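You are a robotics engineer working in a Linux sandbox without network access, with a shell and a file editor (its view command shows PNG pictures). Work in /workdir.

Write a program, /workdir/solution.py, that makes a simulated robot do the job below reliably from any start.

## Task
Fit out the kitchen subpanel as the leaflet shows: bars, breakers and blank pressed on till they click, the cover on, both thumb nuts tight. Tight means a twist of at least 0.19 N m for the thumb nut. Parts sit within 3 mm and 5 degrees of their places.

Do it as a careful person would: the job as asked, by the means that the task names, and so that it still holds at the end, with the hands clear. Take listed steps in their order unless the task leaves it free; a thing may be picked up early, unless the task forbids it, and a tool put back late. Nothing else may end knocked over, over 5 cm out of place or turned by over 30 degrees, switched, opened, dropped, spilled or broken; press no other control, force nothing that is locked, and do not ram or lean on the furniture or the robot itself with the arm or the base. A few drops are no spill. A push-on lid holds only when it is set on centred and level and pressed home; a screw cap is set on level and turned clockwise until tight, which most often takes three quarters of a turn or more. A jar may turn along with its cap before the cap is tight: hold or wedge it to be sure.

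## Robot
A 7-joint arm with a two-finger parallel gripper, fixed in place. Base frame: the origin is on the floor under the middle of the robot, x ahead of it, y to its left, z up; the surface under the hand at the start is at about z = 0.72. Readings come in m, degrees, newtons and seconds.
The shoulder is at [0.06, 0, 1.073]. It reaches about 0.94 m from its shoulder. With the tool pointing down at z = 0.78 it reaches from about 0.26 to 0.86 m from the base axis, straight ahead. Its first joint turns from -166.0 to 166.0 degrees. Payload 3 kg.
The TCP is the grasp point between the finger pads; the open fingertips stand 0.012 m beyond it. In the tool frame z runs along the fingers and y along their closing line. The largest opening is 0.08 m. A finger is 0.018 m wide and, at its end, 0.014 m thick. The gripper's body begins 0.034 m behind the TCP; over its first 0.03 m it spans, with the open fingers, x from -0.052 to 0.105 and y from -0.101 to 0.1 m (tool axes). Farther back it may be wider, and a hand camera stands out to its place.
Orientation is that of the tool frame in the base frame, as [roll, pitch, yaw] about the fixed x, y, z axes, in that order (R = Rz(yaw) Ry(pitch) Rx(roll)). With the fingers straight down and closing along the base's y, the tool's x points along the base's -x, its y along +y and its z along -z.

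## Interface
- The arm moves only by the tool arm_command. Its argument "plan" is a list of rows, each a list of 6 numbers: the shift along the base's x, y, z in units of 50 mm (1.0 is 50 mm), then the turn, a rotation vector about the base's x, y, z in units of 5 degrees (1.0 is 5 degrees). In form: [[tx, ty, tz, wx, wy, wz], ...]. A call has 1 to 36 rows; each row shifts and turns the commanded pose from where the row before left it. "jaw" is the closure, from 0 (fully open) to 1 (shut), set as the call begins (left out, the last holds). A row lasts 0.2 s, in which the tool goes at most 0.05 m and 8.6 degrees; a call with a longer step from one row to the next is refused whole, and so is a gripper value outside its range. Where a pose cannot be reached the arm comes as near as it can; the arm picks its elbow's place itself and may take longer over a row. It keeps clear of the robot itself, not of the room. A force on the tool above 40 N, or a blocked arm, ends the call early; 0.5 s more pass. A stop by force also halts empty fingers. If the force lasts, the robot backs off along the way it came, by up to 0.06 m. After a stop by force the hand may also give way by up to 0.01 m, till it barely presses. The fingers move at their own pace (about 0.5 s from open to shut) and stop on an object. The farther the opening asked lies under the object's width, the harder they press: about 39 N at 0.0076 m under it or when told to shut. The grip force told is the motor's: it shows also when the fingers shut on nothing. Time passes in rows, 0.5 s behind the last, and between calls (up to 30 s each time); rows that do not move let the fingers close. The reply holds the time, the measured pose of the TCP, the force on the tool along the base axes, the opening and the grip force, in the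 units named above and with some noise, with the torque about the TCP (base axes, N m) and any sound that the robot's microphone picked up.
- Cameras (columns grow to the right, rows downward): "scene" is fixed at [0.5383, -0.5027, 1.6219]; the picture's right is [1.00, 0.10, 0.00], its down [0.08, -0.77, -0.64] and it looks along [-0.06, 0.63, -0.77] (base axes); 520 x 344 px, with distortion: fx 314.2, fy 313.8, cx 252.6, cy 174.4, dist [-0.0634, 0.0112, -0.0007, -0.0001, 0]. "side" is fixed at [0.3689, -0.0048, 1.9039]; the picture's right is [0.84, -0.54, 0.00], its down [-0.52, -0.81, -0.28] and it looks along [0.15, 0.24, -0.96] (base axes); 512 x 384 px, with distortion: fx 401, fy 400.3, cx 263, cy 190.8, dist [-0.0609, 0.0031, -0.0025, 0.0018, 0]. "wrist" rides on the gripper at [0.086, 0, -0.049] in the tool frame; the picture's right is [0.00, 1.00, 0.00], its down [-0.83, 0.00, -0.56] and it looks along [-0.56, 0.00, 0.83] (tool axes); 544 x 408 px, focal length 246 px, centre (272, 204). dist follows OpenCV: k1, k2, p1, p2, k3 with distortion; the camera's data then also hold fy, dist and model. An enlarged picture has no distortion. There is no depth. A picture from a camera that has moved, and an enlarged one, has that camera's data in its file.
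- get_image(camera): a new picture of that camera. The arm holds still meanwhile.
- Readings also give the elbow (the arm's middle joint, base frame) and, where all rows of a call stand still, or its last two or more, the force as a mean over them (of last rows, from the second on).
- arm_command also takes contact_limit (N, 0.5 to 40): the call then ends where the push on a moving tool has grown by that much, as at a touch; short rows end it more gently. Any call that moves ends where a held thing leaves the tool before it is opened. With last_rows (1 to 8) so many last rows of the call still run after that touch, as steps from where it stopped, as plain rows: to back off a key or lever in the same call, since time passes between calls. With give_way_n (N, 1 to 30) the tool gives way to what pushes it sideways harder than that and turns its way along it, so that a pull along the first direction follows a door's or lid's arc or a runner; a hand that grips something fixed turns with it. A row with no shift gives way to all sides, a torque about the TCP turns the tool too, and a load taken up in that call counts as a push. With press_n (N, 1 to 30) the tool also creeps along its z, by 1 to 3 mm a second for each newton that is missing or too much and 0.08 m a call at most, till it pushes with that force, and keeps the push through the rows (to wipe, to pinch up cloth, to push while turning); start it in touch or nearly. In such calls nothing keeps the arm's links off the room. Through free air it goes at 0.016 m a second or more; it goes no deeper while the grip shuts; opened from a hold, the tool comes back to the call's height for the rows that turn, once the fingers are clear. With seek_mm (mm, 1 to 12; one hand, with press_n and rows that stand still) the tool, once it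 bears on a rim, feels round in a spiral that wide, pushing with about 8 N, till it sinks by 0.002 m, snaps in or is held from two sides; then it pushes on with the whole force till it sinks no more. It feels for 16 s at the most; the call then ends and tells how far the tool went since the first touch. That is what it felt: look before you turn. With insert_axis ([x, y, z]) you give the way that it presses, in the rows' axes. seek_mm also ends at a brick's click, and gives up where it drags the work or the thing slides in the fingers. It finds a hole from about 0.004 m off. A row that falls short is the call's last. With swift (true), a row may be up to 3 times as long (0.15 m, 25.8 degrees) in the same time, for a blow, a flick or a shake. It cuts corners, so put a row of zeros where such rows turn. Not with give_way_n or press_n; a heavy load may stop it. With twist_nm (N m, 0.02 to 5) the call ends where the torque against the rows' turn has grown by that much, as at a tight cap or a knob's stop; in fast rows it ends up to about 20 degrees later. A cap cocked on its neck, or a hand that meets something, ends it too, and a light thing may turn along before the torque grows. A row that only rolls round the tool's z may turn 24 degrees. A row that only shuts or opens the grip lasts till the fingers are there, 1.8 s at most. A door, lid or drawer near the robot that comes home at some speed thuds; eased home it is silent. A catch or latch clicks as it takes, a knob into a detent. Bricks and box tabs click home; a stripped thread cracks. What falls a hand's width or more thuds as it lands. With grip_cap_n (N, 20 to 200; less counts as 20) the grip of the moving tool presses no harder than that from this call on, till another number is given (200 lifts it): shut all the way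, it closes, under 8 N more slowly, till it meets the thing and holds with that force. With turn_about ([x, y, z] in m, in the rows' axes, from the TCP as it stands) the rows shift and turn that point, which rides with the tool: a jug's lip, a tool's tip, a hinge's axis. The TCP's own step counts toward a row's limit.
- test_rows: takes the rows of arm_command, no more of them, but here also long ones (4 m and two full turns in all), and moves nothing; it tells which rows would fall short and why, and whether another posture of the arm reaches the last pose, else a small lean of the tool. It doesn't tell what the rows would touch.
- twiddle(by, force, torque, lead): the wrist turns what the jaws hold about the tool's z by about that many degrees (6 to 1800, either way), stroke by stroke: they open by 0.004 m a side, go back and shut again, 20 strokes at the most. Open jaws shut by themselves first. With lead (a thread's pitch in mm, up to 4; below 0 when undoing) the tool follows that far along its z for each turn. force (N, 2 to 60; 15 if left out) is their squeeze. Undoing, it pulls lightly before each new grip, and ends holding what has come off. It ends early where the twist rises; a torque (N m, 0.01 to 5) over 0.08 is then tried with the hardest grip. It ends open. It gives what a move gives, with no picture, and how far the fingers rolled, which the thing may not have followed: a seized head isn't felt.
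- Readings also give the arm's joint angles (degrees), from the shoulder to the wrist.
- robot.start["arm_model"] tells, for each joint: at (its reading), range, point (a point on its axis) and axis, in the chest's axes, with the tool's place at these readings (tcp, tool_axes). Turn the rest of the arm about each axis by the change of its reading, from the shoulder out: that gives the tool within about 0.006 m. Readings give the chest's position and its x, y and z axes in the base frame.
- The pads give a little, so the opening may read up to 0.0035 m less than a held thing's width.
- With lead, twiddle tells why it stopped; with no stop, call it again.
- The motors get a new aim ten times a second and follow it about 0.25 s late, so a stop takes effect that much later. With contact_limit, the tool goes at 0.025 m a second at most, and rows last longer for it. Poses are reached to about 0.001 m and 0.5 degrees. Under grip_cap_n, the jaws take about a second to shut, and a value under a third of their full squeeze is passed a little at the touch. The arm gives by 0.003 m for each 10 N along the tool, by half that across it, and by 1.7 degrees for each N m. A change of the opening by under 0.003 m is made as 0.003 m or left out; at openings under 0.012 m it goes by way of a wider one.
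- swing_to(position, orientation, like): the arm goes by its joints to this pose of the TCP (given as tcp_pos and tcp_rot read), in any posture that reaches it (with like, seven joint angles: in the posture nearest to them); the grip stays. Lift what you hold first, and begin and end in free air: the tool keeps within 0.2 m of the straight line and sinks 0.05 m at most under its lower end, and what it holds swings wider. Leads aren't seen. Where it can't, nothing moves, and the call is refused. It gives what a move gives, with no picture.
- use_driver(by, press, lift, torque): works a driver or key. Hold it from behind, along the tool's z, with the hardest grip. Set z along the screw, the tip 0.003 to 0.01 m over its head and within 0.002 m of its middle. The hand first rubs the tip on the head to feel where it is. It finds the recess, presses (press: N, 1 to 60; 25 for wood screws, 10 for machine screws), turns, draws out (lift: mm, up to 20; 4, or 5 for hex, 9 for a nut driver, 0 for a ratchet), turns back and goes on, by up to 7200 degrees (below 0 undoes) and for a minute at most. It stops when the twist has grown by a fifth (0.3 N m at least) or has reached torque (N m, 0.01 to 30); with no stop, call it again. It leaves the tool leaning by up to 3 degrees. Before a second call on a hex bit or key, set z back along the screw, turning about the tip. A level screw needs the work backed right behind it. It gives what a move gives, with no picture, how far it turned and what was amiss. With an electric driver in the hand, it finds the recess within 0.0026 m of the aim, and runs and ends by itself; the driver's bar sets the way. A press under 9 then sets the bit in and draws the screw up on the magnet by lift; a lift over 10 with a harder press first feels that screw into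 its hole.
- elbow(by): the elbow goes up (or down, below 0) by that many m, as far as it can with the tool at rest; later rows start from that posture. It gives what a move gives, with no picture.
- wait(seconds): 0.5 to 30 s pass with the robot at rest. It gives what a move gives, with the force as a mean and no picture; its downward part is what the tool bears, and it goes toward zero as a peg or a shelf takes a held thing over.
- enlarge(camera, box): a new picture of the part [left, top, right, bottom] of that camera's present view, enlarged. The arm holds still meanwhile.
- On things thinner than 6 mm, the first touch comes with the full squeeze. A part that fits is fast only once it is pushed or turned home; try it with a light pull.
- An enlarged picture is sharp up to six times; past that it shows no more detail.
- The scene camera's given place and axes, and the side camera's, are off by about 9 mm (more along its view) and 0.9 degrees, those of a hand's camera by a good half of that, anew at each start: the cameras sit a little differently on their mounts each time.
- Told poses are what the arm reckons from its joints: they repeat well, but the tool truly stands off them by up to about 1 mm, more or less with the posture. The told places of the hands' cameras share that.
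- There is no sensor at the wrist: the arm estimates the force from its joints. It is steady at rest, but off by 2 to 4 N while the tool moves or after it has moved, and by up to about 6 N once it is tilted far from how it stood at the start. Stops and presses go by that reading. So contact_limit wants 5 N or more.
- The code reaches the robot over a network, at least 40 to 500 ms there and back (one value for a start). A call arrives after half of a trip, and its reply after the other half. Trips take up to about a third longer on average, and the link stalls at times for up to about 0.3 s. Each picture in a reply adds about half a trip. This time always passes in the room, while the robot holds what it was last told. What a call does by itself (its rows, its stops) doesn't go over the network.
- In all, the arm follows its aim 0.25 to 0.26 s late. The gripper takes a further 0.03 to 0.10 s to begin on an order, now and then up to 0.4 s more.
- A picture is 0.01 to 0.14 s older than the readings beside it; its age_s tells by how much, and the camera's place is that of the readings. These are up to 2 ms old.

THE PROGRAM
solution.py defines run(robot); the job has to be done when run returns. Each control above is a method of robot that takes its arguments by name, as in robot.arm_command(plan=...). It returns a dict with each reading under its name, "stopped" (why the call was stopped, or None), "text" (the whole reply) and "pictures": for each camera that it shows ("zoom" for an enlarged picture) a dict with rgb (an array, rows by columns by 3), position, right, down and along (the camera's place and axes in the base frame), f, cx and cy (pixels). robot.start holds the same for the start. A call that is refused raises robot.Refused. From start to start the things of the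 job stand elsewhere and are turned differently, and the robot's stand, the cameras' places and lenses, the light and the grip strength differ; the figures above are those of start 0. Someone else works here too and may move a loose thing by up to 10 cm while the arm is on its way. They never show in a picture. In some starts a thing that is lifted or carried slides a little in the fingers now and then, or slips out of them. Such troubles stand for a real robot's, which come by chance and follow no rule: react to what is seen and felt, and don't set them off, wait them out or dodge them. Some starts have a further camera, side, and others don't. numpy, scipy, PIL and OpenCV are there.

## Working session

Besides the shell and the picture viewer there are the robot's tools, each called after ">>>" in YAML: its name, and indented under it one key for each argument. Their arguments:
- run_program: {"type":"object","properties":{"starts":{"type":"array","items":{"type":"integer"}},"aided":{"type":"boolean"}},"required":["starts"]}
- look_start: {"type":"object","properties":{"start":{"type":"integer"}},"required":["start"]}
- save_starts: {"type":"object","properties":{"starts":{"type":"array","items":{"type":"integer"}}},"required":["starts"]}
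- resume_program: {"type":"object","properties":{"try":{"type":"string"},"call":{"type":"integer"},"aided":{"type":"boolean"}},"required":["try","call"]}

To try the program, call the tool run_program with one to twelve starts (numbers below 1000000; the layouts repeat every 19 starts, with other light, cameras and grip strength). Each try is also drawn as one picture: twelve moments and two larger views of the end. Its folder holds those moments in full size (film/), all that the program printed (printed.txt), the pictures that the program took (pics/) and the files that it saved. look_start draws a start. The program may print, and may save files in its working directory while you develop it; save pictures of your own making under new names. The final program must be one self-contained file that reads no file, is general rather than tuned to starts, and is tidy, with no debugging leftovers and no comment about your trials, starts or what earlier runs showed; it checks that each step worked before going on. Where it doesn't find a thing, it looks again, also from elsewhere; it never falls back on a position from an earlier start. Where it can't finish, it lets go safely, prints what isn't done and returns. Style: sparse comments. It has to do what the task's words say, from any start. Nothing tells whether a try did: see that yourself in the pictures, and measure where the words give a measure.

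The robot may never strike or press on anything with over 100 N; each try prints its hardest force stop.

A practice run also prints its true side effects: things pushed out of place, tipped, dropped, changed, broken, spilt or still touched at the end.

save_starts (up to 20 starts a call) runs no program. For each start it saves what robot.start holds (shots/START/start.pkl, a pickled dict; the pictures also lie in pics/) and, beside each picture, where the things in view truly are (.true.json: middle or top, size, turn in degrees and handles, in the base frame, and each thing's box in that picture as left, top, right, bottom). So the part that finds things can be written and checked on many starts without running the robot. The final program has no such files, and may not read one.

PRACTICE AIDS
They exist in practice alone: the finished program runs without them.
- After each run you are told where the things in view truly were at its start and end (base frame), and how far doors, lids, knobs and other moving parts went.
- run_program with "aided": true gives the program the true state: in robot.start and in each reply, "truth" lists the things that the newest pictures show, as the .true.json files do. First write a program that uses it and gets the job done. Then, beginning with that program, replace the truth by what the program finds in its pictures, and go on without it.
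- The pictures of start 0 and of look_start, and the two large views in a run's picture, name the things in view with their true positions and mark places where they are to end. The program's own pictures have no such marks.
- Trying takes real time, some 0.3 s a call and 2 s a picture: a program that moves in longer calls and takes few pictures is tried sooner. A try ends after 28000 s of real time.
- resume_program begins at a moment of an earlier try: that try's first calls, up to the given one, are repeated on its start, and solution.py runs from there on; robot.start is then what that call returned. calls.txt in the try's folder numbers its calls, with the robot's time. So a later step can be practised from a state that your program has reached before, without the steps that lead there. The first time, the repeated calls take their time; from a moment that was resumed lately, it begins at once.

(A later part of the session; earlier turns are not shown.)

```bash
cd /workdir && cat src/g_look.py
```

```text
# ---------------------------------------------------------------- looking

WIDE_SURVEY = 0.36, np.arange(-0.5, 0.52, 0.25), (-0.07, 0.18)
CLOSE_SURVEY = 0.25, np.arange(-0.5, 0.52, 0.16), (-0.15, 0.02, 0.18, 0.34)


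class Looker(Mover):
    """Finds the panel and the parts."""

    def __init__(self, robot):
        super().__init__(robot)
        self.wood, self.empty_panel = None, []
        self.missed_at, self.phantoms, self.dropped = [], [], set()

    def view(self, around=None):
        view = self.arm.view(around)
        view.maps = tone_maps(view.rgb, self.wood)
        return view

    def sweep(self, height, tilt):
        """Pictures of all that lies before the robot, taken from well above it."""
        arm, views = self.arm, []
        bearings = [-75, -45, -15, 15, 45, 75, 100]
        for bearing in bearings[::-1] if self.linkage.bearing(arm.tool[:3, 3]) > 12 else bearings:
            T = spin(EZ, bearing) @ spin(EY, tilt) @ DOWN
            eye = self.linkage.shoulder + apply(spin(EZ, bearing), [0.42, 0, height])
            T[:3, 3] = eye - apply(T, arm.camera[:3, 3])
            arm.swing(T, self.linkage.solve(T)[0][0])
            views.append(arm.view())
        self.wood = bench_colour(np.vstack([v.rgb[::3, ::3].reshape(-1, 3) for v in views]), 60)
        for view in views:
            view.maps = tone_maps(view.rgb, self.wood)
        return views

    def panel_views(self):
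        """Close views of the panel from several sides."""
        middle, front = apply(self.panel, [0, 0, 0.03]), heading(self.panel[:3, 1])
        ways = [(-120, 0, 0), (-85, 25, 0), (-45, -8, 12), (0, 32, 0), (0, -12, 0), (45, 5, -15), (85, 25, 0), (125, 0, 0)]
        poses = [self.arm.gaze(middle, 0.25, front + yaw, tilt, roll) for yaw, tilt, roll in ways]
        views = []
        for T, reached in zip(poses, self.linkage.solve(poses)[1]):
            if reached:
                with contextlib.suppress(NoWay):
                    self.travel(T)
                    views.append(self.view(apply(self.panel, PANEL.shape.corners)))
        return views

    def measure_panel(self, views):
        """The row of slots repeats, so the fit is begun at several places along it."""
        guesses = [fit(views, PANEL.shape, self.panel @ shift(x=d * MM), slack(20, 5, 0.5, 5), (10, 6, 4, 3))[0]
                   for d in (0, -18, 18, -36, 36, -56, 56)]
        guesses.sort(key=lambda T: -likeness(views, PANEL, T, (), ground=T[2, 3])[0])
        told = [v.told for v in views]
        for guess in guesses:
            level = shift(*guess[:2, 3], self.ground) @ spin(EZ, heading(guess[:, 0]))
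            T, agreement = calibrate(views, PANEL.shape, level)
            if agreement > 0.68:
                self.panel = T
                return True
            self.arm.mount[:] = np.eye(4)
            for view, U in zip(views, told):
                view.told = U
        return False

    def find_panel(self):
        """Finds the panel and, by it, where the camera truly sits. Gives the views taken."""
        level = 0.72
        for height, tilt in ((0.15, 12), (0.10, 24), (0.20, 2)):
            far = self.sweep(height, tilt)
            for _, self.panel in seek(far, PANEL, [], level, 2):
                if apply(inv(self.panel), self.linkage.shoulder)[1] > 0:
                    self.panel = self.panel @ shift(y=0.04) @ spin(EZ, 180)
                self.things = [Thing(LEAFLET, find_leaflet(far, self.panel))]
                near = self.panel_views()
                if len(near) > 3 and self.measure_panel(near):
                    self.measure_wood(far)
                    self.empty_panel = near
                    self.things = [Thing(LEAFLET, find_leaflet(far, self.panel))]
                    return far
        self.panel = None
        raise Trouble('the panel is not to be found')

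    def measure_wood(self, views):
        spots = [(x, y, 0) for x in np.arange(-0.6, 0.6, 0.02) for y in np.arange(-0.18, 0.2, 0.02) if abs(x) > 0.2]
        pixels = []
        for view in views:
            uv = view.project(apply(self.panel, spots))
            column, row = uv[view.inside(uv, 2)].astype(int).T
            pixels.append(view.rgb[row, column])
        self.wood = bench_colour(np.vstack(pixels), 25)
        for view in views:
            view.maps = tone_maps(view.rgb, self.wood)

    def vantage(self, target, distance, thing=None, unlike=()):
        """A pose from which the camera sees target freely, from above if it can, or else from another side."""
        arm, obstacles, others = self.arm, self.obstacles(), self.bodies(thing)
        ways = list(itertools.product((1, 1.25, 1.6), range(0, 360, 30), (34, 22, 10, -2, -14)))
        poses = [arm.gaze(target, distance * k, yaw, tilt) for k, yaw, tilt in ways]
        postures, reached = self.linkage.solve(poses)
        costs = np.array([60 * k - 0.7 * tilt for k, _, tilt in ways]) + 0.07 * abs(postures - arm.q).sum(1)
        costs += self.linkage.strain(postures)
        eyes = np.array([apply(T, arm.camera[:3, 3]) for T in poses])
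        for view in unlike:
            costs += 60 * (unit(eyes - target) @ unit(view.pose[:3, 3] - target) > 0.9)
        joints = self.linkage.forward(postures)[1]
        marks = target[None] if thing is None else apply(thing.pose, thing.kind.shape.spots[::5])
        best, least = None, np.inf
        for i in np.argsort(costs):
            if reached[i] and costs[i] < least and self.leeway(obstacles, poses[i], joints[i], 0.03) >= 0.03:
                hidden = np.any([shape.hides(apply(inv(T), marks), apply(inv(T), eyes[i])) for shape, T in others], 0)
                if costs[i] + 80 * hidden.mean() < least:
                    best, least = poses[i], costs[i] + 80 * hidden.mean()
        if best is None:
            raise NoWay('there is no place to look from')
        return best

    def survey(self, distance, xs, ys):
        views = []
        for i, x in enumerate(xs):
            for y in ys[::-1] if i % 2 else ys:
                with contextlib.suppress(NoWay):
                    self.travel(self.vantage(apply(self.panel, [x, y, 0.01]), distance))
                    views.append(self.view())
        return views

    def on_bench(self, kind, place):
        """The coloured piece of a part may stand out over the bench's edge."""
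        spot, over = apply(inv(self.panel), place)[:2], 0.05 if kind in BREAKERS + (GROUND_BAR,) else 0.015
        return (spot > BENCH[0] - over).all() and (spot < BENCH[1] + [over, -0.05]).all()

    def squared(self, kind, T):
        """A nut is taken as square to the panel, so that it can be gripped along the walls."""
        return T @ spin(EZ, heading((inv(T) @ self.panel)[:, 0])) if kind is NUT else T

    def lacking(self):
        return [kind for kind, count in STOCK.items() if sum(t.kind is kind for t in self.things) < count]

    def on_cover(self, place):
        covers = [t.pose for t in self.things if t.kind is COVER]
        return any((abs(apply(inv(T), place)) < COVER.shape.hi + 0.008)[:2].all() for T in covers)

    def may_be_at(self, kind, place):
        return self.on_bench(kind, place) and all(
            sort is not kind or np.linalg.norm(false - place) > 0.6 * kind.shape.radius for sort, false in self.phantoms)

    def take_stock(self, views, least):
        """Adds the parts that are still lacking, as far as the views show them on the bare bench."""
        for kind in self.lacking():
            wanted = STOCK[kind] - sum(t.kind is kind for t in self.things)
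            for _, T in seek(views, kind, self.bodies(), self.ground, wanted,
                             lambda p: self.may_be_at(kind, p) and not self.on_cover(p)):
                near = showing(views, apply(T, kind.shape.centre), self.bodies(), 4) or views
                score, T = polish(near, kind, T, self.bodies(), self.ground)
                if score > least:
                    self.things.append(Thing(kind, self.squared(kind, T), kind in self.dropped))

    def hunt(self, views, tries):
        """Follows up the tones of the lacking parts, wherever and however these may lie."""
        for kind in self.lacking():
            places = [p for p in tone_places(views, kind, self.bodies(), self.ground) if self.may_be_at(kind, p)][:tries]
            for place in [self.panel[:3, 3]] * (kind in BARS and kind in self.dropped) + places:
                thing = Thing(kind, shift(*place - hub(kind)), True)
                with contextlib.suppress(NoWay):
                    there = kind in self.lacking() and self.examine(thing)
                    if there and kind in self.lacking():
                        self.things.append(thing)
                    elif kind in self.lacking():
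                        self.phantoms.append((kind, place))
        if self.missed_at:
            self.take_stock(views, 0.58)

    def over_panel(self, place):
        return (abs(apply(inv(self.panel), place)) < PANEL.shape.hi)[:2].all()

    def panel_again(self):
        """The views of the empty panel taken anew, each with a map of what has changed. Only there do tones count."""
        pairs = []
        self.arm.jaws(OPEN)
        for earlier in self.empty_panel:
            with contextlib.suppress(NoWay):
                self.travel(earlier.tool)
                view = self.view(apply(self.panel, PANEL.shape.corners))
                change = changes(view, earlier, self.ground + FLOOR * MM)
                view.maps = (view.maps * change[..., None]).astype(np.uint8)
                pairs.append((view, change))
        return pairs

    def examine(self, thing):
        """Close looks from several sides at a part that may lie anyhow. Tells whether it is there."""
        kind, others, views = thing.kind, self.bodies(thing), []
        place = apply(thing.pose, hub(kind))
        boxed = kind in BARS and self.over_panel(place)
        if boxed:
            pairs = self.panel_again()
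            strength, line = new_bar(pairs, self.panel, others)
            stray = Stray([view for view, _ in pairs], kind, others, self.ground)
            finds = [stray.bar_along(line)] if strength > 0.2 else []
        else:
            around = place + box(1, 1, 0.5).corners / MM * (kind.shape.radius + 0.025)
            for _ in range(3):
                self.travel(self.vantage(place, 0.34 if kind is COVER else 0.19, thing, views))
                views.append(self.view(around))
                self.recheck(views[-1], thing)
            others = self.bodies(thing)
            places = [p for p in tone_places(views, kind, others, self.ground)
                      if np.linalg.norm(p - place) < kind.shape.radius + 0.02]
            stray = Stray(views, kind, others, self.ground)
            finds = map(stray.best, places[:2])
        least = 0.4 if boxed else 0.6 if kind.tone in (DARK, GREY) else 0.53 if kind in BREAKERS else 0.45
        for score, T in finds:
            if score > least:
                U = nearest_rest(kind, T, self.ground)
                usual = (apart(T, U)[1] < 4 and abs(kind.lowest(T) - self.ground) < 3 * MM
                         or stray.rate(U, slack(10, 1, 0.1, 10))[0] > score - 0.03 and apart(T, U)[0] < 4 * MM)
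                thing.astray = not usual or (kind is not COVER and self.on_cover(apply(T, kind.shape.centre)))
                if thing.astray:
                    T = self.squared(kind, T) if abs(T[2, 2]) > 0.9 else T @ spin(EZ, heading(T[2]) * (kind is NUT))
                    thing.pose = raised(T, max(0.0, self.ground - kind.lowest(T)))
                else:
                    thing.pose = self.squared(kind, U)
                thing.confirmed = True
                if boxed:
                    thing.doubted_at = thing.centre
                return True
        return False

    def share_shown(self, view, thing):
        """How much of a thing the view should show."""
        spots = apply(thing.pose, thing.kind.shape.spots)
        return (view.inside(view.project(spots), 5) & ~view.blocked(spots, self.bodies(thing))).mean()

    def recheck(self, view, *known):
        """Forgets the loose things that are not where the view should show them, and looks for them in it."""
        gone = []
        for thing in self.things:
            if (thing.kind in STOCK and not (thing.fitted or thing.astray) and thing is not self.held and thing not in known
                    and self.share_shown(view, thing) > (0.5 if thing.kind is COVER else 0.85)):
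                score, T = settle([view], thing.kind, thing.pose, self.bodies(thing), self.ground, (3, 1.5, 1))
                if score < 0.42:
                    gone.append(thing)
                elif score > 0.7 and np.linalg.norm(thing.centre - view.pose[:3, 3]) < 0.3:
                    thing.pose = T
        for thing in gone:
            self.forget(thing)
        if gone:
            self.take_stock([view], 0.6)

    def forget(self, thing):
        self.things.remove(thing)
        self.missed_at.append(thing.centre)

    def search(self, kind):
        """Looks for a part of this kind, and for any that has just gone missing: nearby, then all over the bench."""
        lost = bool(self.missed_at)
        while self.lacking() and self.missed_at:
            place, views = self.missed_at.pop(), []
            for distance in (0.3, 0.25):
                with contextlib.suppress(NoWay):
                    if self.lacking():
                        self.travel(self.vantage(place * [1, 1, 0] + (self.ground + 0.01) * EZ, distance, unlike=views))
                        views.append(self.view())
                        self.recheck(views[-1])
                        self.take_stock(views, 0.58)
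            self.hunt(views, 2)
        self.missed_at = []
        for survey, least, tries in ((WIDE_SURVEY, 0.6, 2), (CLOSE_SURVEY, 0.52, 5)):
            if not self.loose(kind) or (lost and self.lacking()):
                views = self.survey(*survey)
                for view in views:
                    self.recheck(view)
                self.take_stock(views, least)
                self.hunt(views, tries)
        if not all([self.inspect(t) for t in self.things[:] if t.astray and not t.confirmed]):
            self.search(kind)
        if not self.loose(kind):
            self.phantoms = []
            raise Trouble(f'the {kind.name} is not to be found')

    def loose(self, kind):
        return [t for t in self.things if t.kind is kind and not t.fitted]

    def inspect(self, thing):
        """A close look at a thing. Tells whether it is there; if not, it is forgotten."""
        if self.examine(thing) if thing.astray else self.measure(thing):
            return True
        self.forget(thing)
        self.phantoms.append((thing.kind, thing.centre))
        return False

    def measure(self, thing):
        """Finds just where a part lies on the bench, and checks on its neighbours."""
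        kind, close = thing.kind, []
        for least in (0.72, 0.62, 0.56):
            self.travel(self.vantage(thing.centre, 0.3 if kind is COVER else 0.2, thing, close))
            wide = self.view()
            self.recheck(wide, thing)
            others = self.bodies(thing)
            score, T = polish([wide], kind, thing.pose, others, self.ground)
            if score < 0.7:
                for _, U in seek([wide], kind, others, self.ground, 1,
                                 lambda p: self.on_bench(kind, p) and np.linalg.norm(p - thing.centre) < 0.3):
                    rival = polish([wide], kind, U, others, self.ground)
                    if rival[0] > score + 0.05:
                        score, T = rival
            if score > 0.5 and np.linalg.norm(apply(T, kind.shape.centre) - thing.centre) > 0.03:
                thing.pose, close = T, []
                continue
            around = apply(T, kind.shape.centre) + box(1, 1, 0.4).corners / MM * (kind.shape.radius + 0.012)
            close.append(wide if kind is COVER else self.view(around))
            score, T = polish(close, kind, T, others, self.ground)
            if score > 0.55:
                thing.pose = self.squared(kind, T)
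            if score > least:
                thing.confirmed = True
                return True
        return False
```

```bash
cd /workdir && cat src/j_job.py src/z_run.py; cat showu.py; ls runs/051_start4007/pics | tail -12; ls runs/051_start4009/pics | grep png | tail -62 | tr '\n' ' '; sed -n 135,176p runs/051_start4009/calls.txt | tr '\n' ';'
```

```text
# ---------------------------------------------------------------- the job

def slot(number):
    return shift((number - 5) * PITCH * MM, 0, (BED + 1.5) * MM)


STEPS = [(GROUND_BAR, shift(0, -PINS * MM, (FLOOR + 0.5) * MM)), (NEUTRAL_BAR, shift(0, PINS * MM, (FLOOR + 0.5) * MM)),
         (DOUBLE, slot(1.5)), (RED_BREAKER, slot(3)), (BLUE_BREAKER, slot(4)),
         (YELLOW_BREAKER, slot(6)), (YELLOW_BREAKER, slot(7)), (RED_BREAKER, slot(8)), (BLUE_BREAKER, slot(9)),
         (COVER, shift(z=LEDGE * MM)),
         (NUT, shift(-STUD * MM, 0, (LEDGE + SHEET) * MM)), (NUT, shift(STUD * MM, 0, (LEDGE + SHEET) * MM)),
         (BLANK, shift(z=(LEDGE + SHEET - 4) * MM))]
CROWN = Shape(STUDS + [Solid(apply(seat, solid.corners) / MM) for kind, seat in STEPS if kind in BREAKERS
                       for solid in kind.shape.solids[1:]], [circle(x, 0, 79.8, 2.1) for x in (-STUD, STUD)], step=1.2)
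THREAD, HIGH_GRIP, LOW_GRIP, NUT_GAP = 6.3 * MM, 24.7 * MM, 17.5 * MM, 32 * MM
TIGHT = 0.19


class Fitter(Handler):
    """Fits the parts into the panel."""

    def __init__(self, robot):
        super().__init__(robot)
        self.current = None
        self.local = None  # the panel's pose as last seen from close by

    def get_bearings(self):
        far = self.find_panel()
        self.take_stock(far + self.survey(*WIDE_SURVEY), 0.55)
        if self.lacking():
            self.take_stock(self.survey(*CLOSE_SURVEY), 0.52)

    def plan(self, kind, seats):
        """The next move for a part of this kind. It is looked at closely before anything roundabout is done for it."""
        self.search(kind)
        if kind is NUT:
            self.check_studs()
        strays = [t for t in self.things if t.astray]
        loose = sorted((t for t in self.loose(kind) if not t.astray), key=lambda t: (t is not self.current, t.rest > 0))
        ways = self.next_move, self.awkward_move, self.way_to_clear, self.way_to_push
        for group, way in itertools.product((strays, loose), ways):
            for thing in group:
                move = way(thing, seats)
                if move:
                    return move
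            for thing in group:
                if not thing.confirmed:
                    self.inspect(thing)
                    return self.plan(kind, seats)
        for thing in strays + loose:
            thing.confirmed = False
        raise Trouble(f'the {kind.name} cannot be got at')

    def check_studs(self):
        """A nut that has fallen onto a stud is left there to be screwed down."""
        for thing, seat in itertools.product(self.loose(NUT), [self.panel @ seat for kind, seat in STEPS if kind is NUT]):
            off = apply(inv(seat), thing.centre)
            if thing.confirmed and np.linalg.norm(off[:2]) < 4 * MM and off[2] < 19 * MM and abs(thing.pose[2, 2]) > 0.95:
                thing.pose, thing.astray, thing.fitted = seat, False, True
                raise Trouble('the nut has fallen onto a stud')

    def fetch(self, kind, seats):
        """Takes a part upright, regripping it as needed. Gives the seat that it can be brought to."""
        seen = None
        for _ in range(24):
            thing, grip, spot = self.plan(kind, seats)
            self.current = thing
            if thing is not seen and not thing.astray:
                seen = thing if self.inspect(thing) else None
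                continue
            seen, thing.confirmed = None, False
            if grip.push is not None:
                self.shove(thing, grip)
            elif spot is not None:
                self.take(thing, grip)
                self.set_down(spot)
            elif thing.rest:
                self.roll(thing, grip)
            else:
                self.take(thing, grip)
                return inv(self.panel) @ self.at_seat([grip], seats)[grip]
        raise Trouble(f'the {kind.name} would not stand up')

    def sight(self, seat):
        """The tool pose that brings the held part to its seat, from one picture of both."""
        kind = self.held.kind
        inside = kind in BARS + BREAKERS
        view = self.look_at_hand(apply(self.panel @ seat, (box(70, 60, 1) if inside else box(40, 30, 1)).corners))
        others = [(t.kind.bulk, t.pose) for t in self.things if t.fitted and (inside or t.kind not in BREAKERS)]
        others.append((kind.shape, self.arm.tool @ self.in_hand))
        shape = PANEL.shape if inside else CROWN
        panel, agreement = fit([view], shape, self.panel, slack(2, 0.2, 0.01, 0.2), (2, 1.2, 0.8, 0.6), others)
        self.local = panel if agreement > (0.5 if inside else 0.65) else self.panel
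        sag = inv(self.arm.tool) @ self.arm.aim if kind is COVER else UPRIGHT
        return self.local @ seat @ inv(self.in_hand) @ sag

    def lower_to(self, seat, high, low, aside=UPRIGHT):
        """Brings the held part down where there is room beside its seat, and then onto it."""
        arm, beside = self.arm, aside @ seat
        self.travel(raised(self.panel @ beside @ inv(self.in_hand), high))
        goal = self.sight(beside)
        path = [raised(goal, high), raised(goal, low)]
        if self.held.kind in BARS:
            path.append(raised(self.local @ seat @ inv(self.in_hand), low))
        if arm.follow(path, contact_limit=8):
            raise Trouble(f'the {self.held.kind.name} met something over its place')
        goal = self.sight(seat)
        arm.follow([raised(goal, low)], rest=1)
        arm.follow([raised(goal, -4 * MM)], stride=0.0015, contact_limit=6)
        self.check_hold()

    def height_over(self, seat):
        return (self.arm.tool @ self.in_hand)[2, 3] - (self.panel @ seat)[2, 3]

    def press_till_click(self, snaps):
        arm = self.arm
        for force in (12, 20, 26, 30):
            if arm.snaps == snaps:
                arm.press(force)
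        arm.ease()
        return arm.snaps > snaps

    def leave(self, seat):
        thing = self.held
        self.let_go(self.width + (4.5 if thing.kind in BARS else 8) * MM, 0.08)
        thing.pose, thing.fitted = self.panel @ seat, True

    def snap_in(self, seat):
        arm, kind, snaps = self.arm, self.held.kind, self.arm.snaps
        if kind in BARS:
            self.lower_to(seat, 0.078, 0.025, shift(y=-13 * MM - seat[1, 3]))
        elif kind in BREAKERS:
            self.lower_to(seat, 0.078, 0.013, shift(2.5 * MM))
        else:
            self.lower_to(seat, 0.04, 0.017)
        if arm.snaps == snaps and self.height_over(seat) > 4 * MM:
            arm.press(12, seek_mm=4)
        if not self.press_till_click(snaps):
            raise Trouble(f'the {kind.name} did not click')
        self.leave(seat)

    def lay_on(self, seat):
        """Lowers the cover over the breakers and the studs."""
        for feel in (False, True, True):
            self.lower_to(seat, 0.05, 0.022)
            if feel and self.height_over(seat) > 2.5 * MM:
                self.arm.press(10, seek_mm=4)
            self.look_at_hand()
            corners = apply(inv(self.panel @ seat) @ self.arm.tool @ self.in_hand, rectangle(STUD * MM, 0.05, 0))
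            if corners[:, 2].max() < 4.5 * MM:
                return self.leave(seat)
            self.arm.follow([raised(self.arm.tool, 0.003), raised(self.arm.tool, 0.035)], stride=0.008)
        raise Trouble('the cover does not go on')

    def over_stud(self, seat):
        """The tool's pose at the foot of a stud, with the fingers beside the breakers and room to turn."""
        hands = [self.panel @ shift(*seat[:3, 3]) @ spin(EZ, yaw) @ DOWN for yaw in (0, 180)]
        postures, reached = self.linkage.solve([raised(T, 0.03) @ spin(EZ, a) for T in hands for a in (-45, 45)])
        costs = self.linkage.strain(postures) + 100 * ~reached + abs(postures[:, 6] - self.linkage.easy[6].mean()) / 10
        return hands[costs.reshape(2, 2).sum(1).argmin()]

    def start_nut(self, seat):
        """Sets the nut on the tip of its stud and gives it a first turn."""
        arm, thing = self.arm, self.held
        yaw = heading((inv(self.panel) @ self.over_stud(seat))[:3, 1]) + 15 - heading(self.in_hand[1])
        start = shift(*seat[:3, 3] + THREAD * EZ) @ spin(EZ, yaw)
        self.lower_to(start, 0.035, 0.02)
        for feel in (True, True, False):
            self.look_at_hand()
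            if self.height_over(start) < (1.8 if feel else 2.3) * MM:
                break
            if not feel:
                raise Trouble('the nut does not find its stud')
            arm.press(8, seek_mm=4)
            arm.follow([arm.tool])
        arm.follow([raised(arm.aim, -1.5 * MM) @ spin(EZ, 30)])
        self.held, thing.pose, thing.fitted = None, self.panel @ seat, True

    def screw_down(self, seat):
        arm, hand = self.arm, self.local @ inv(self.panel) @ self.over_stud(seat)
        if np.linalg.norm((arm.tool - hand)[:3, 3]) > 0.04:
            arm.jaws(NUT_GAP)
            self.travel(raised(hand, 0.07))
        try:
            self.run_down(hand)
            self.tighten(hand)
        finally:
            arm.follow([raised(arm.aim, 0.02), raised(hand, 0.09)], gap=NUT_GAP, stride=0.02)

    def nut_height(self, hand):
        """How far the nut on this stud still stands over the cover."""
        arm, foot = self.arm, hand @ DOWN
        arm.follow([raised(hand, HIGH_GRIP)], gap=NUT_GAP, roll=20)
        view = self.view(apply(foot, box(22, 22, (-4, 26)).corners))
        T, agreement = max((fit_part([view], NUT, raised(foot, z * MM), slack(1, 5, 0.3, 10), (3, 2, 1, 0.6))
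                            for z in (0, 3, 6)), key=lambda f: f[1])
        if agreement < 0.6:
            self.forget(self.occupant(inv(self.panel) @ foot))
            raise Trouble('the nut is not on its stud')
        return T[2, 3] - foot[2, 3]

    def run_down(self, hand):
        """Spins the nut down by quarter turns, with the fingertips above the breakers."""
        arm, high, before = self.arm, raised(hand, HIGH_GRIP), np.inf
        for _ in range(6):
            height = self.nut_height(hand)
            if height < (0.6 if before - height > 0.3 * MM else 1.3) * MM:
                return
            push = 1.5 * MM * (before - height < 0.5 * MM)
            for _ in range(int(min(4 * height / MM + 1, 14))):
                arm.follow([high @ spin(EZ, -45)], gap=NUT_GAP, roll=20)
                if arm.follow([raised(high, -push) @ spin(EZ, 45)], gap=SHUT, roll=12) or arm.gap < 0.02:
                    break
            before = height
        raise Trouble('the nut does not run down')

    def stroke(self, hand, gap):
        """A short turn with the fingers deep beside the nut. Gives the twists and the openings along it."""
        arm, low, readings = self.arm, raised(hand, LOW_GRIP), []
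        arm.follow([low @ spin(EZ, -20)], gap=NUT_GAP, stride=0.005)
        arm.jaws(gap)
        for yaw in range(-16, 21, 4):
            arm.follow([low @ spin(EZ, yaw)])
            readings.append((arm.reply['wrist_torque'][2], arm.gap))
        return np.transpose(readings)

    def tighten(self, hand):
        """The nut is tight when the wrist feels it and the pads ride over its corners."""
        idle, signs = self.stroke(hand, NUT_GAP)[0].mean(), 0
        for _ in range(16):
            twists, gaps = self.stroke(hand, SHUT)
            felt, rise = np.sort(twists)[-3:].mean() - idle, (gaps - np.minimum.accumulate(gaps)).max()
            signs += felt > TIGHT + (0.06 if rise > 0.5 * MM else 0.25)
            if signs == 2:
                return
        raise Trouble('the nut does not get tight')

    def occupant(self, seat):
        place = (self.panel @ seat)[:3, 3]
        return next((t for t in self.things if t.fitted and np.linalg.norm(t.pose[:3, 3] - place) < 3 * MM
                     and t.kind is not COVER), None)

    def clear_sides(self, seat):
        """Moves off the small parts that could not be got at with the cover on."""
        self.search(COVER)
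        for thing in [t for t in self.loose(NUT) + self.loose(BLANK) if not t.astray]:
            covered = Obstacles(self.bodies(thing) + [(COVER.bulk, self.panel @ seat), (STAND, UPRIGHT)], self.panel)
            grips = grips_at(thing.kind, thing.rest)
            if thing in self.things and not self.usable(thing.pose, grips, covered, 1, 5 * MM) and self.inspect(thing):
                wishes = dict(rest=thing.rest, then=[grip for grip in grips if grip.final or thing.rest])
                move = (self.way_to_move(thing, grips, **wishes)
                        or self.way_to_move(thing, awkward_grips_at(thing.kind, thing.rest), **wishes))
                if move:
                    self.take(*move[:2])
                    self.set_down(move[2])

    def press_again(self, kind, pose):
        """Grips a part where it sits loose and presses it on. Tells whether it clicked."""
        arm = self.arm
        *_, grip = self.at_seat([grip for grip in grips_at(kind, 0) if grip.final], [pose])
        goal = raised(pose @ grip.pose, (5 if kind in BREAKERS else 1) * MM)
        arm.jaws(grip.width + 8 * MM)
        self.travel(raised(goal, LIFT))
        self.descend(goal)
        arm.jaws(SHUT)
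        clicked = abs(arm.gap - grip.width) < 4 * MM and self.press_till_click(arm.snaps)
        self.let_go(grip.width + 8 * MM)
        return clicked

    def press_home(self):
        """Presses on again what has been heard to pop off. Bars are out of reach once breakers stand beside them."""
        arm = self.arm
        for thing in sorted(self.things, key=lambda t: np.linalg.norm(t.centre - arm.tool[:3, 3])):
            if arm.pops and thing.fitted and thing.kind not in (COVER, NUT):
                grips = [grip for grip in grips_at(thing.kind, 0) if grip.final]
                if thing.kind not in BARS or self.usable(thing.pose, grips, self.obstacles(thing), 1, 0):
                    with contextlib.suppress(Trouble):
                        arm.pops -= self.persist(self.press_again, thing.kind, thing.pose, attempts=2)
        arm.pops = 0

    def blank_fell_in(self, seat):
        """Black on black, a blank that has fallen into its slot is told by feel. It is pressed home there."""
        pose = self.panel @ seat
        if BLANK in self.lacking() and any(np.linalg.norm((place - pose[:3, 3])[:2]) < 0.04 for place in self.missed_at):
            with contextlib.suppress(Trouble):
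                return self.press_again(BLANK, pose)
        return False

    def install(self, kind, seat):
        if kind is COVER:
            self.clear_sides(seat)
        if kind is BLANK and self.blank_fell_in(seat):
            return
        if not (kind is NUT and self.occupant(seat)):
            put = {COVER: self.lay_on, NUT: self.start_nut}.get(kind, self.snap_in)
            put(self.fetch(kind, self.ways_in(kind, seat)))
        if kind is NUT:
            self.screw_down(seat)

    def ways_in(self, kind, seat):
        return [self.panel @ seat @ spin(EZ, yaw) for yaw in range(0, 360, 180 if kind in BARS else max(kind.period, 90))]

    def mind_slip(self):
        """Gives up a part that has slipped. If the fingers have shut on a narrower piece of it, it is let down first."""
        arm, thing = self.arm, self.held
        if thing and arm.gap < self.width - 3 * MM:
            arm.jaws(SHUT)
            if arm.gap > 1.5 * MM:
                arm.follow([raised(arm.tool, min(0.0, self.ground + 0.015 - arm.tool[2, 3]))], 0.003, contact_limit=8)
                self.let_go(self.grip.gap)
            else:
                thing.pose, self.held = arm.tool @ self.in_hand, None
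            self.forget(thing)
            self.dropped.add(thing.kind)

    def recover(self):
        """Gets the hand free and empty after a trouble."""
        arm, thing = self.arm, self.held
        if self.panel is None:
            return
        for stray in self.things:
            stray.confirmed &= not stray.astray
        self.mind_slip()
        low = self.ground + (0.17 if thing else 0.12) - arm.tool[2, 3]
        if low > 0:
            arm.follow([raised(arm.aim, low)], stride=0.02)
            self.mind_slip()
        if self.held:
            spot = self.free_spot(thing, self.grip, self.lay)
            if spot is None:
                raise Trouble(f'there is no room to set the {thing.kind.name} down')
            self.set_down(spot)

    def persist(self, action, *args, attempts=16):
        """Does something, clearing up and trying again after each trouble."""
        for attempt in range(attempts):
            try:
                if attempt:
                    self.recover()
                return action(*args)
            except Exception as trouble:
                last = str(trouble)
                print(f'Trouble: {last}.')
        raise Trouble(last)

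    def carry_out(self, kind, seat):
        self.persist(self.install, kind, seat)
        self.press_home()

    def stand_back(self):
        """Sets down what is still held and takes the hand clear."""
        arm = self.arm
        with contextlib.suppress(Trouble):
            self.persist(self.recover, attempts=4)
        with contextlib.suppress(Trouble):
            self.persist(lambda: self.travel(self.linkage.forward(self.overhead(arm.q))[0][0]), attempts=3)


def run(robot):
    fitter, done = Fitter(robot), 0
    try:
        fitter.persist(fitter.get_bearings, attempts=3)
        for kind, seat in STEPS:
            fitter.carry_out(kind, seat)
            done += 1
    except Trouble as trouble:
        print(f'Giving up: {trouble}. Not fitted: {", ".join(kind.name for kind, _ in STEPS[done:])}.')
    else:
        print('The subpanel is fitted out.')
    if fitter.panel is not None:
        fitter.stand_back()
exec(open('/workdir/replay.py').read())
import sys
def callpics(run):
    L=[l.split() for l in open(f'/workdir/runs/{run}/calls.txt')]
    ns=[int(l[0]) for l in L if l[-1] in('get_image','enlarge')]
    return dict(zip(ns,pics(run)))
if __name__=='__main__':
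    ims=[]
    for arg in sys.argv[3:]:
        run,ns=arg.split(':'); P=callpics(run)
        for n in eval('['+ns+']'):
            n=max(m for m in P if m<=n); im=cv2.resize(cv2.imread(P[n]),(544,408)); cv2.putText(im,f'{run[9:]}:{n}',(3,24),0,0.8,(0,255,255),2); ims.append(im)
    mont(ims,'/workdir/v/a.png',int(sys.argv[1]),float(sys.argv[2]))
477_zoom.json
477_zoom.png
485_wrist.json
485_wrist.png
486_zoom.json
486_zoom.png
488_wrist.json
488_wrist.png
489_zoom.json
489_zoom.png
494_wrist.json
494_wrist.png
053_wrist.png 055_wrist.png 058_wrist.png 060_wrist.png 062_wrist.png 065_wrist.png 067_wrist.png 071_wrist.png 072_zoom.png 076_wrist.png 087_wrist.png 088_zoom.png 090_wrist.png 091_zoom.png 096_wrist.png 107_zoom.png 110_zoom.png 124_wrist.png 125_zoom.png 128_wrist.png 138_wrist.png 140_zoom.png 142_wrist.png 143_zoom.png 148_wrist.png 157_zoom.png 159_zoom.png 169_wrist.png 170_zoom.png 176_wrist.png 185_wrist.png 188_wrist.png 189_zoom.png 194_wrist.png 204_wrist.png 205_zoom.png 207_wrist.png 208_zoom.png 210_wrist.png 211_zoom.png 214_wrist.png 215_zoom.png 217_wrist.png 218_zoom.png 220_wrist.png 221_zoom.png 223_wrist.png 224_zoom.png 227_wrist.png 228_zoom.png 230_wrist.png 231_zoom.png 233_wrist.png 234_zoom.png 236_wrist.png 237_zoom.png 239_wrist.png 240_zoom.png 243_wrist.png 244_zoom.png 246_wrist.png 247_zoom.png 135 258.2 s arm_command;136 260.1 s arm_command;137 262.0 s arm_command;138 262.9 s arm_command;139 264.6 s arm_command;140 266.7 s arm_command;141 269.2 s swing_to;142 269.4 s get_image;143 269.8 s enlarge;144 271.7 s arm_command;145 274.7 s swing_to;146 277.7 s swing_to;147 278.6 s arm_command;148 278.8 s get_image;149 279.8 s arm_command;150 282.5 s arm_command;151 284.4 s arm_command;152 285.9 s arm_command;153 287.8 s arm_command;154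 288.9 s arm_command;155 290.8 s swing_to;156 291.0 s get_image;157 295.1 s swing_to;158 298.7 s swing_to;159 298.9 s get_image;160 299.2 s enlarge;161 306.4 s arm_command;162 309.4 s swing_to;163 312.4 s swing_to;164 312.6 s get_image;165 313.7 s arm_command;166 316.4 s arm_command;167 318.1 s arm_command;168 319.7 s arm_command;169 321.6 s arm_command;170 322.5 s arm_command;171 325.7 s swing_to;172 328.7 s swing_to;173 328.9 s get_image;174 329.4 s enlarge;175 334.2 s swing_to;176 334.3 s get_image;
```

```bash
cd /workdir && python3 showu.py 3 0.8 051_start4009:142,143,148,156,159,160,164,173,174 && cp v/a.png v/b.png && python3 showu.py 3 0.8 051_start4007:440,441,443,444,448
```

```text
(no output)
```

View /workdir/v/b.png

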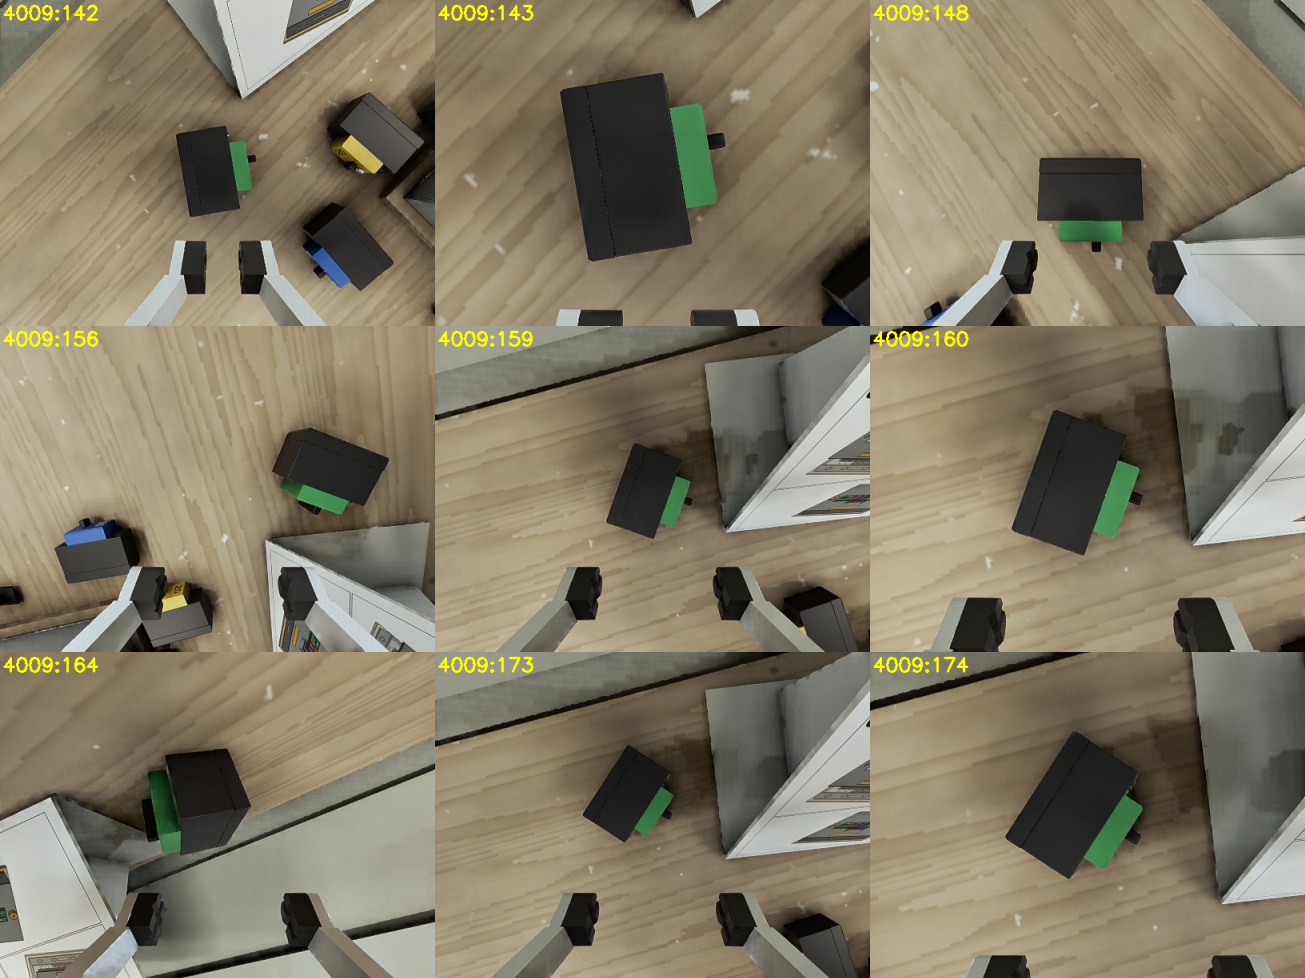

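View /workdir/v/a.png

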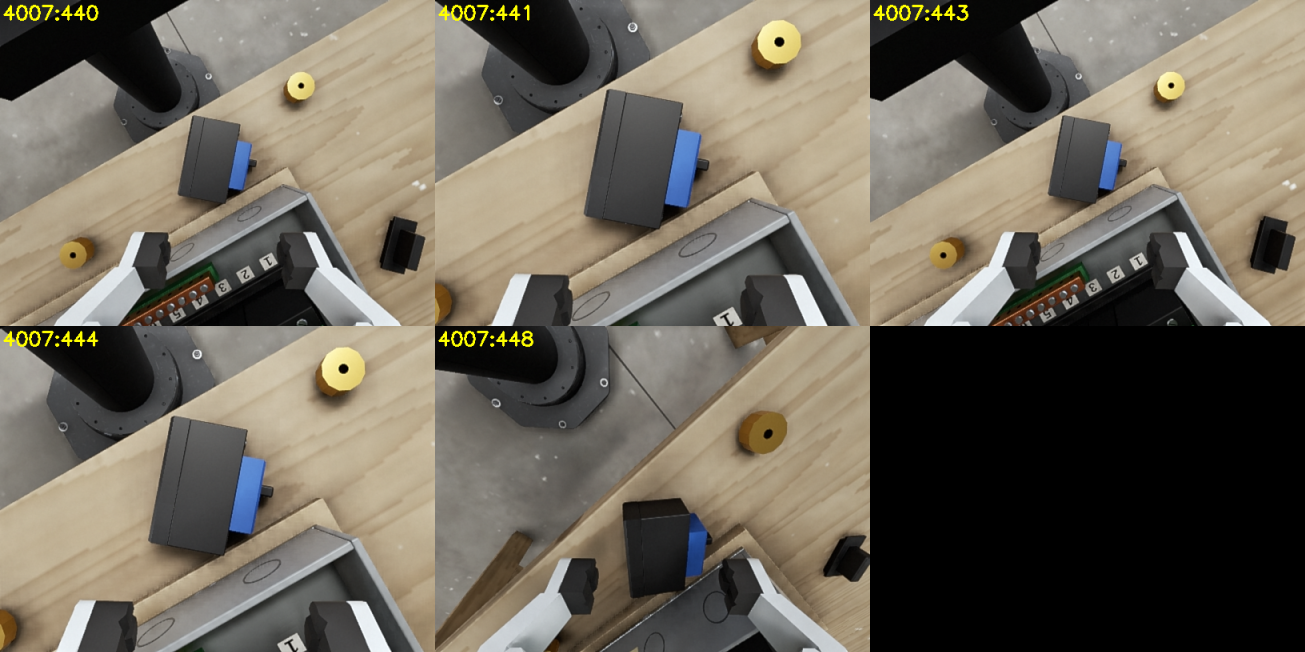

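```bash
cd /workdir && cat > diag.py <<'E'
def run(robot):
    print(robot.start['text'][:900])
E
cp diag.py solution.py
```

```text
(no output)
```

>>> resume_program:
  try: "051_start4009"
  call: 150

```text
start 4009: the program ran to its end; ended at 283 s after 0 calls; force stops 0; side effects: none; picture: runs/053_start4009/film.png
truly, at the start (base frame, m): subpanel cover middle [0.798, 0.002, 0.737], turned -57.0 degrees; neutral bar middle [0.277, 0.646, 0.728], turned -178.0 degrees; ground bar middle [0.174, 0.471, 0.728], turned -140.0 degrees; double breaker middle [0.545, 0.647, 0.745], turned -55.0 degrees; red breaker middle [0.619, 0.386, 0.754], turned 37.0 degrees; blue breaker middle [0.455, 0.519, 0.732], turned 157.0 degrees; yellow breaker middle [0.375, 0.183, 0.732], turned -106.0 degrees; yellow breaker middle [0.573, 0.489, 0.732], turned 165.0 degrees; red breaker middle [0.133, 0.593, 0.732], turned 142.0 degrees; blue breaker middle [0.256, 0.349, 0.732], turned -147.0 degrees; thumb nut middle [0.188, 0.385, 0.728], turned 110.0 degrees; thumb nut middle [0.53, 0.075, 0.728], turned -146.0 degrees; filler blank middle [0.368, 0.381, 0.732], turned 126.0 degrees
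truly, at the end (base frame, m): subpanel cover middle [0.798, 0.002, 0.737], turned -57.0 degrees; neutral bar middle [0.595, 0.313, 0.746], turned 135.0 degrees; ground bar middle [0.494, 0.211, 0.746], turned 135.0 degrees; double breaker middle [0.62, 0.712, 0.745], turned -54.0 degrees; red breaker middle [0.619, 0.386, 0.754], turned 37.0 degrees; blue breaker middle [0.455, 0.519, 0.732], turned 157.0 degrees; yellow breaker middle [0.375, 0.183, 0.732], turned -106.0 degrees; yellow breaker middle [0.573, 0.489, 0.732], turned 165.0 degrees; blue breaker middle [0.256, 0.349, 0.732], turned -147.0 degrees; thumb nut middle [0.188, 0.385, 0.728], turned 110.0 degrees; thumb nut middle [0.53, 0.075, 0.728], turned -146.0 degrees; filler blank middle [0.368, 0.381, 0.732], turned 126.0 degrees; subpanel leaflet middle [0.825, 0.512, 0.853], turned -53.0 degrees
t: 282.5
tcp_pos: [0.5502, 0.6191, 0.7636]
tcp_rot: [179.5, -44.2, 100.0]
wrist_force: [-1.2, -0.6, 0.1]
wrist_torque: [0.13, -0.06, -0.28]
finger_gap: 0.0566
grip_force: 0.0
joint angles: [32.7, 64.3, 22.7, 76.1, 45.6, 24.3, 79.6]
elbow: [0.3099, 0.1979, 1.141]
joints allow a turn about the tool's z of: [40.0, -340.0]
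chest position: [-0.0001, 0.0001, 1.0731]
chest axes: [[1.0, 0.0, 0.0], [0.0, 1.0, 0.0], [0.0, 0.0, 1.0]]
```

>>> resume_program:
  try: "051_start4009"
  call: 166

```text
start 4009: the program ran to its end; ended at 316 s after 0 calls; force stops 0; side effects: none; picture: runs/054_start4009/film.png
truly, at the start (base frame, m): subpanel cover middle [0.798, 0.002, 0.737], turned -57.0 degrees; neutral bar middle [0.277, 0.646, 0.728], turned -178.0 degrees; ground bar middle [0.174, 0.471, 0.728], turned -140.0 degrees; double breaker middle [0.545, 0.647, 0.745], turned -55.0 degrees; red breaker middle [0.619, 0.386, 0.754], turned 37.0 degrees; blue breaker middle [0.455, 0.519, 0.732], turned 157.0 degrees; yellow breaker middle [0.375, 0.183, 0.732], turned -106.0 degrees; yellow breaker middle [0.573, 0.489, 0.732], turned 165.0 degrees; red breaker middle [0.133, 0.593, 0.732], turned 142.0 degrees; blue breaker middle [0.256, 0.349, 0.732], turned -147.0 degrees; thumb nut middle [0.188, 0.385, 0.728], turned 110.0 degrees; thumb nut middle [0.53, 0.075, 0.728], turned -146.0 degrees; filler blank middle [0.368, 0.381, 0.732], turned 126.0 degrees
truly, at the end (base frame, m): subpanel cover middle [0.798, 0.002, 0.737], turned -57.0 degrees; neutral bar middle [0.595, 0.313, 0.746], turned 135.0 degrees; ground bar middle [0.494, 0.211, 0.746], turned 135.0 degrees; double breaker middle [0.62, 0.712, 0.745], turned -54.0 degrees; red breaker middle [0.619, 0.386, 0.754], turned 37.0 degrees; blue breaker middle [0.455, 0.519, 0.732], turned 157.0 degrees; yellow breaker middle [0.375, 0.183, 0.732], turned -106.0 degrees; yellow breaker middle [0.573, 0.489, 0.732], turned 165.0 degrees; red breaker middle [0.133, 0.593, 0.732], turned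 142.0 degrees; blue breaker middle [0.256, 0.349, 0.732], turned -147.0 degrees; thumb nut middle [0.188, 0.385, 0.728], turned 110.0 degrees; thumb nut middle [0.53, 0.075, 0.728], turned -146.0 degrees; filler blank middle [0.368, 0.381, 0.732], turned 126.0 degrees; subpanel leaflet middle [0.825, 0.512, 0.853], turned -53.0 degrees
t: 316.4
tcp_pos: [0.5744, 0.7153, 0.7749]
tcp_rot: [160.8, 30.0, -169.4]
wrist_force: [1.2, -2.1, 0.7]
wrist_torque: [0.18, 0.21, 0.03]
finger_gap: 0.0601
grip_force: 0.0
joint angles: [55.8, 81.9, -3.2, 41.1, -8.0, 22.6, 46.9]
elbow: [0.2459, 0.2659, 1.036]
joints allow a turn about the tool's z of: [80.0, -270.0]
chest position: [-0.0001, 0.0001, 1.0731]
chest axes: [[1.0, 0.0, 0.0], [0.0, 1.0, 0.0], [0.0, 0.0, 1.0]]
```

>>> resume_program:
  try: "051_start4009"
  call: 167

```text
start 4009: the program ran to its end; ended at 318 s after 0 calls; force stops 0; side effects: none; picture: runs/055_start4009/film.png
truly, at the start (base frame, m): subpanel cover middle [0.798, 0.002, 0.737], turned -57.0 degrees; neutral bar middle [0.277, 0.646, 0.728], turned -178.0 degrees; ground bar middle [0.174, 0.471, 0.728], turned -140.0 degrees; double breaker middle [0.545, 0.647, 0.745], turned -55.0 degrees; red breaker middle [0.619, 0.386, 0.754], turned 37.0 degrees; blue breaker middle [0.455, 0.519, 0.732], turned 157.0 degrees; yellow breaker middle [0.375, 0.183, 0.732], turned -106.0 degrees; yellow breaker middle [0.573, 0.489, 0.732], turned 165.0 degrees; red breaker middle [0.133, 0.593, 0.732], turned 142.0 degrees; blue breaker middle [0.256, 0.349, 0.732], turned -147.0 degrees; thumb nut middle [0.188, 0.385, 0.728], turned 110.0 degrees; thumb nut middle [0.53, 0.075, 0.728], turned -146.0 degrees; filler blank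 middle [0.368, 0.381, 0.732], turned 126.0 degrees
truly, at the end (base frame, m): subpanel cover middle [0.798, 0.002, 0.737], turned -57.0 degrees; neutral bar middle [0.595, 0.313, 0.746], turned 135.0 degrees; ground bar middle [0.494, 0.211, 0.746], turned 135.0 degrees; double breaker middle [0.628, 0.736, 0.745], turned -67.0 degrees; red breaker middle [0.619, 0.386, 0.754], turned 37.0 degrees; blue breaker middle [0.455, 0.519, 0.732], turned 157.0 degrees; yellow breaker middle [0.375, 0.183, 0.732], turned -106.0 degrees; yellow breaker middle [0.573, 0.489, 0.732], turned 165.0 degrees; red breaker middle [0.133, 0.593, 0.732], turned 142.0 degrees; blue breaker middle [0.256, 0.349, 0.732], turned -147.0 degrees; thumb nut middle [0.188, 0.385, 0.728], turned 110.0 degrees; thumb nut middle [0.53, 0.075, 0.728], turned -146.0 degrees; filler blank middle [0.368, 0.381, 0.732], turned 126.0 degrees; subpanel leaflet middle [0.825, 0.512, 0.853], turned -53.0 degrees
t: 318.1
tcp_pos: [0.5747, 0.7144, 0.7745]
tcp_rot: [160.8, 30.1, -169.4]
wrist_force: [0.7, -2.2, 0.6]
mean force: [0.55, -2.69, 1.23]
wrist_torque: [0.16, 0.11, 0.06]
finger_gap: 0.0
grip_force: 23.5
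joint angles: [55.7, 81.6, -3.2, 41.7, -8.1, 22.2, 47.0]
elbow: [0.2471, 0.2662, 1.038]
joints allow a turn about the tool's z of: [80.0, -270.0]
chest position: [-0.0001, 0.0001, 1.0731]
chest axes: [[1.0, 0.0, 0.0], [0.0, 1.0, 0.0], [0.0, 0.0, 1.0]]
```

>>> resume_program:
  try: "051_start4007"
  call: 451

```text
start 4007: the program ran to its end; ended at 719 s after 0 calls; force stops 0; side effects: sub breaker6 is still touched; picture: runs/056_start4007/film.png
truly, at the start (base frame, m): subpanel cover middle [0.494, -0.428, 0.737], turned 78.0 degrees; neutral bar middle [0.404, 0.213, 0.728], turned 62.0 degrees; ground bar middle [0.539, 0.44, 0.728], turned 108.0 degrees; double breaker middle [0.845, 0.147, 0.745], turned 5.0 degrees; red breaker middle [0.393, 0.347, 0.732], turned -40.0 degrees; blue breaker middle [0.716, 0.141, 0.732], turned 169.0 degrees; yellow breaker middle [0.383, 0.461, 0.732], turned -100.0 degrees; yellow breaker middle [0.638, 0.159, 0.732], turned -102.0 degrees; red breaker middle [0.636, 0.327, 0.732], turned 147.0 degrees; blue breaker middle [0.36, 0.061, 0.732], turned 3.0 degrees; thumb nut middle [0.368, -0.109, 0.728], turned 64.0 degrees; thumb nut middle [0.335, 0.166, 0.728], turned -101.0 degrees; filler blank middle [0.526, 0.178, 0.732], turned -134.0 degrees
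truly, at the end (base frame, m): subpanel cover middle [0.494, -0.428, 0.737], turned 78.0 degrees; neutral bar middle [0.592, -0.05, 0.746], turned 90.0 degrees; ground bar middle [0.448, -0.05, 0.746], turned 90.0 degrees; double breaker middle [0.52, 0.04, 0.776], turned -90.0 degrees; red breaker middle [0.52, -0.127, 0.776], turned -90.0 degrees; blue breaker middle [0.52, -0.024, 0.776], turned -90.0 degrees; yellow breaker middle [0.52, -0.102, 0.776], turned -90.0 degrees; yellow breaker middle [0.52, -0.076, 0.776], turned -90.0 degrees; red breaker middle [0.52, 0.002, 0.776], turned -90.0 degrees; blue breaker middle [0.36, 0.061, 0.733], turned 49.0 degrees; thumb nut middle [0.368, -0.109, 0.728], turned 64.0 degrees; thumb nut middle [0.335, 0.166, 0.728], turned -101.0 degrees; filler blank middle [0.526, 0.178, 0.732], turned -134.0 degrees
t: 718.5
tcp_pos: [0.3244, 0.0759, 0.742]
tcp_rot: [171.2, -9.1, 139.9]
wrist_force: [0.6, -0.2, 0.5]
mean force: [0.26, -0.09, 0.91]
wrist_torque: [-0.01, 0.12, -0.08]
finger_gap: 0.0476
grip_force: 30.1
joint angles: [19.4, 19.2, 4.8, 159.1, 102.3, 10.7, -37.5]
elbow: [0.2289, 0.067, 1.3441]
joints allow a turn about the tool's z of: [230.0, -170.0]
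chest position: [0.0001, -0.0, 1.073]
chest axes: [[1.0, 0.0, 0.0], [0.0, 1.0, 0.0], [0.0, 0.0, 1.0]]
```

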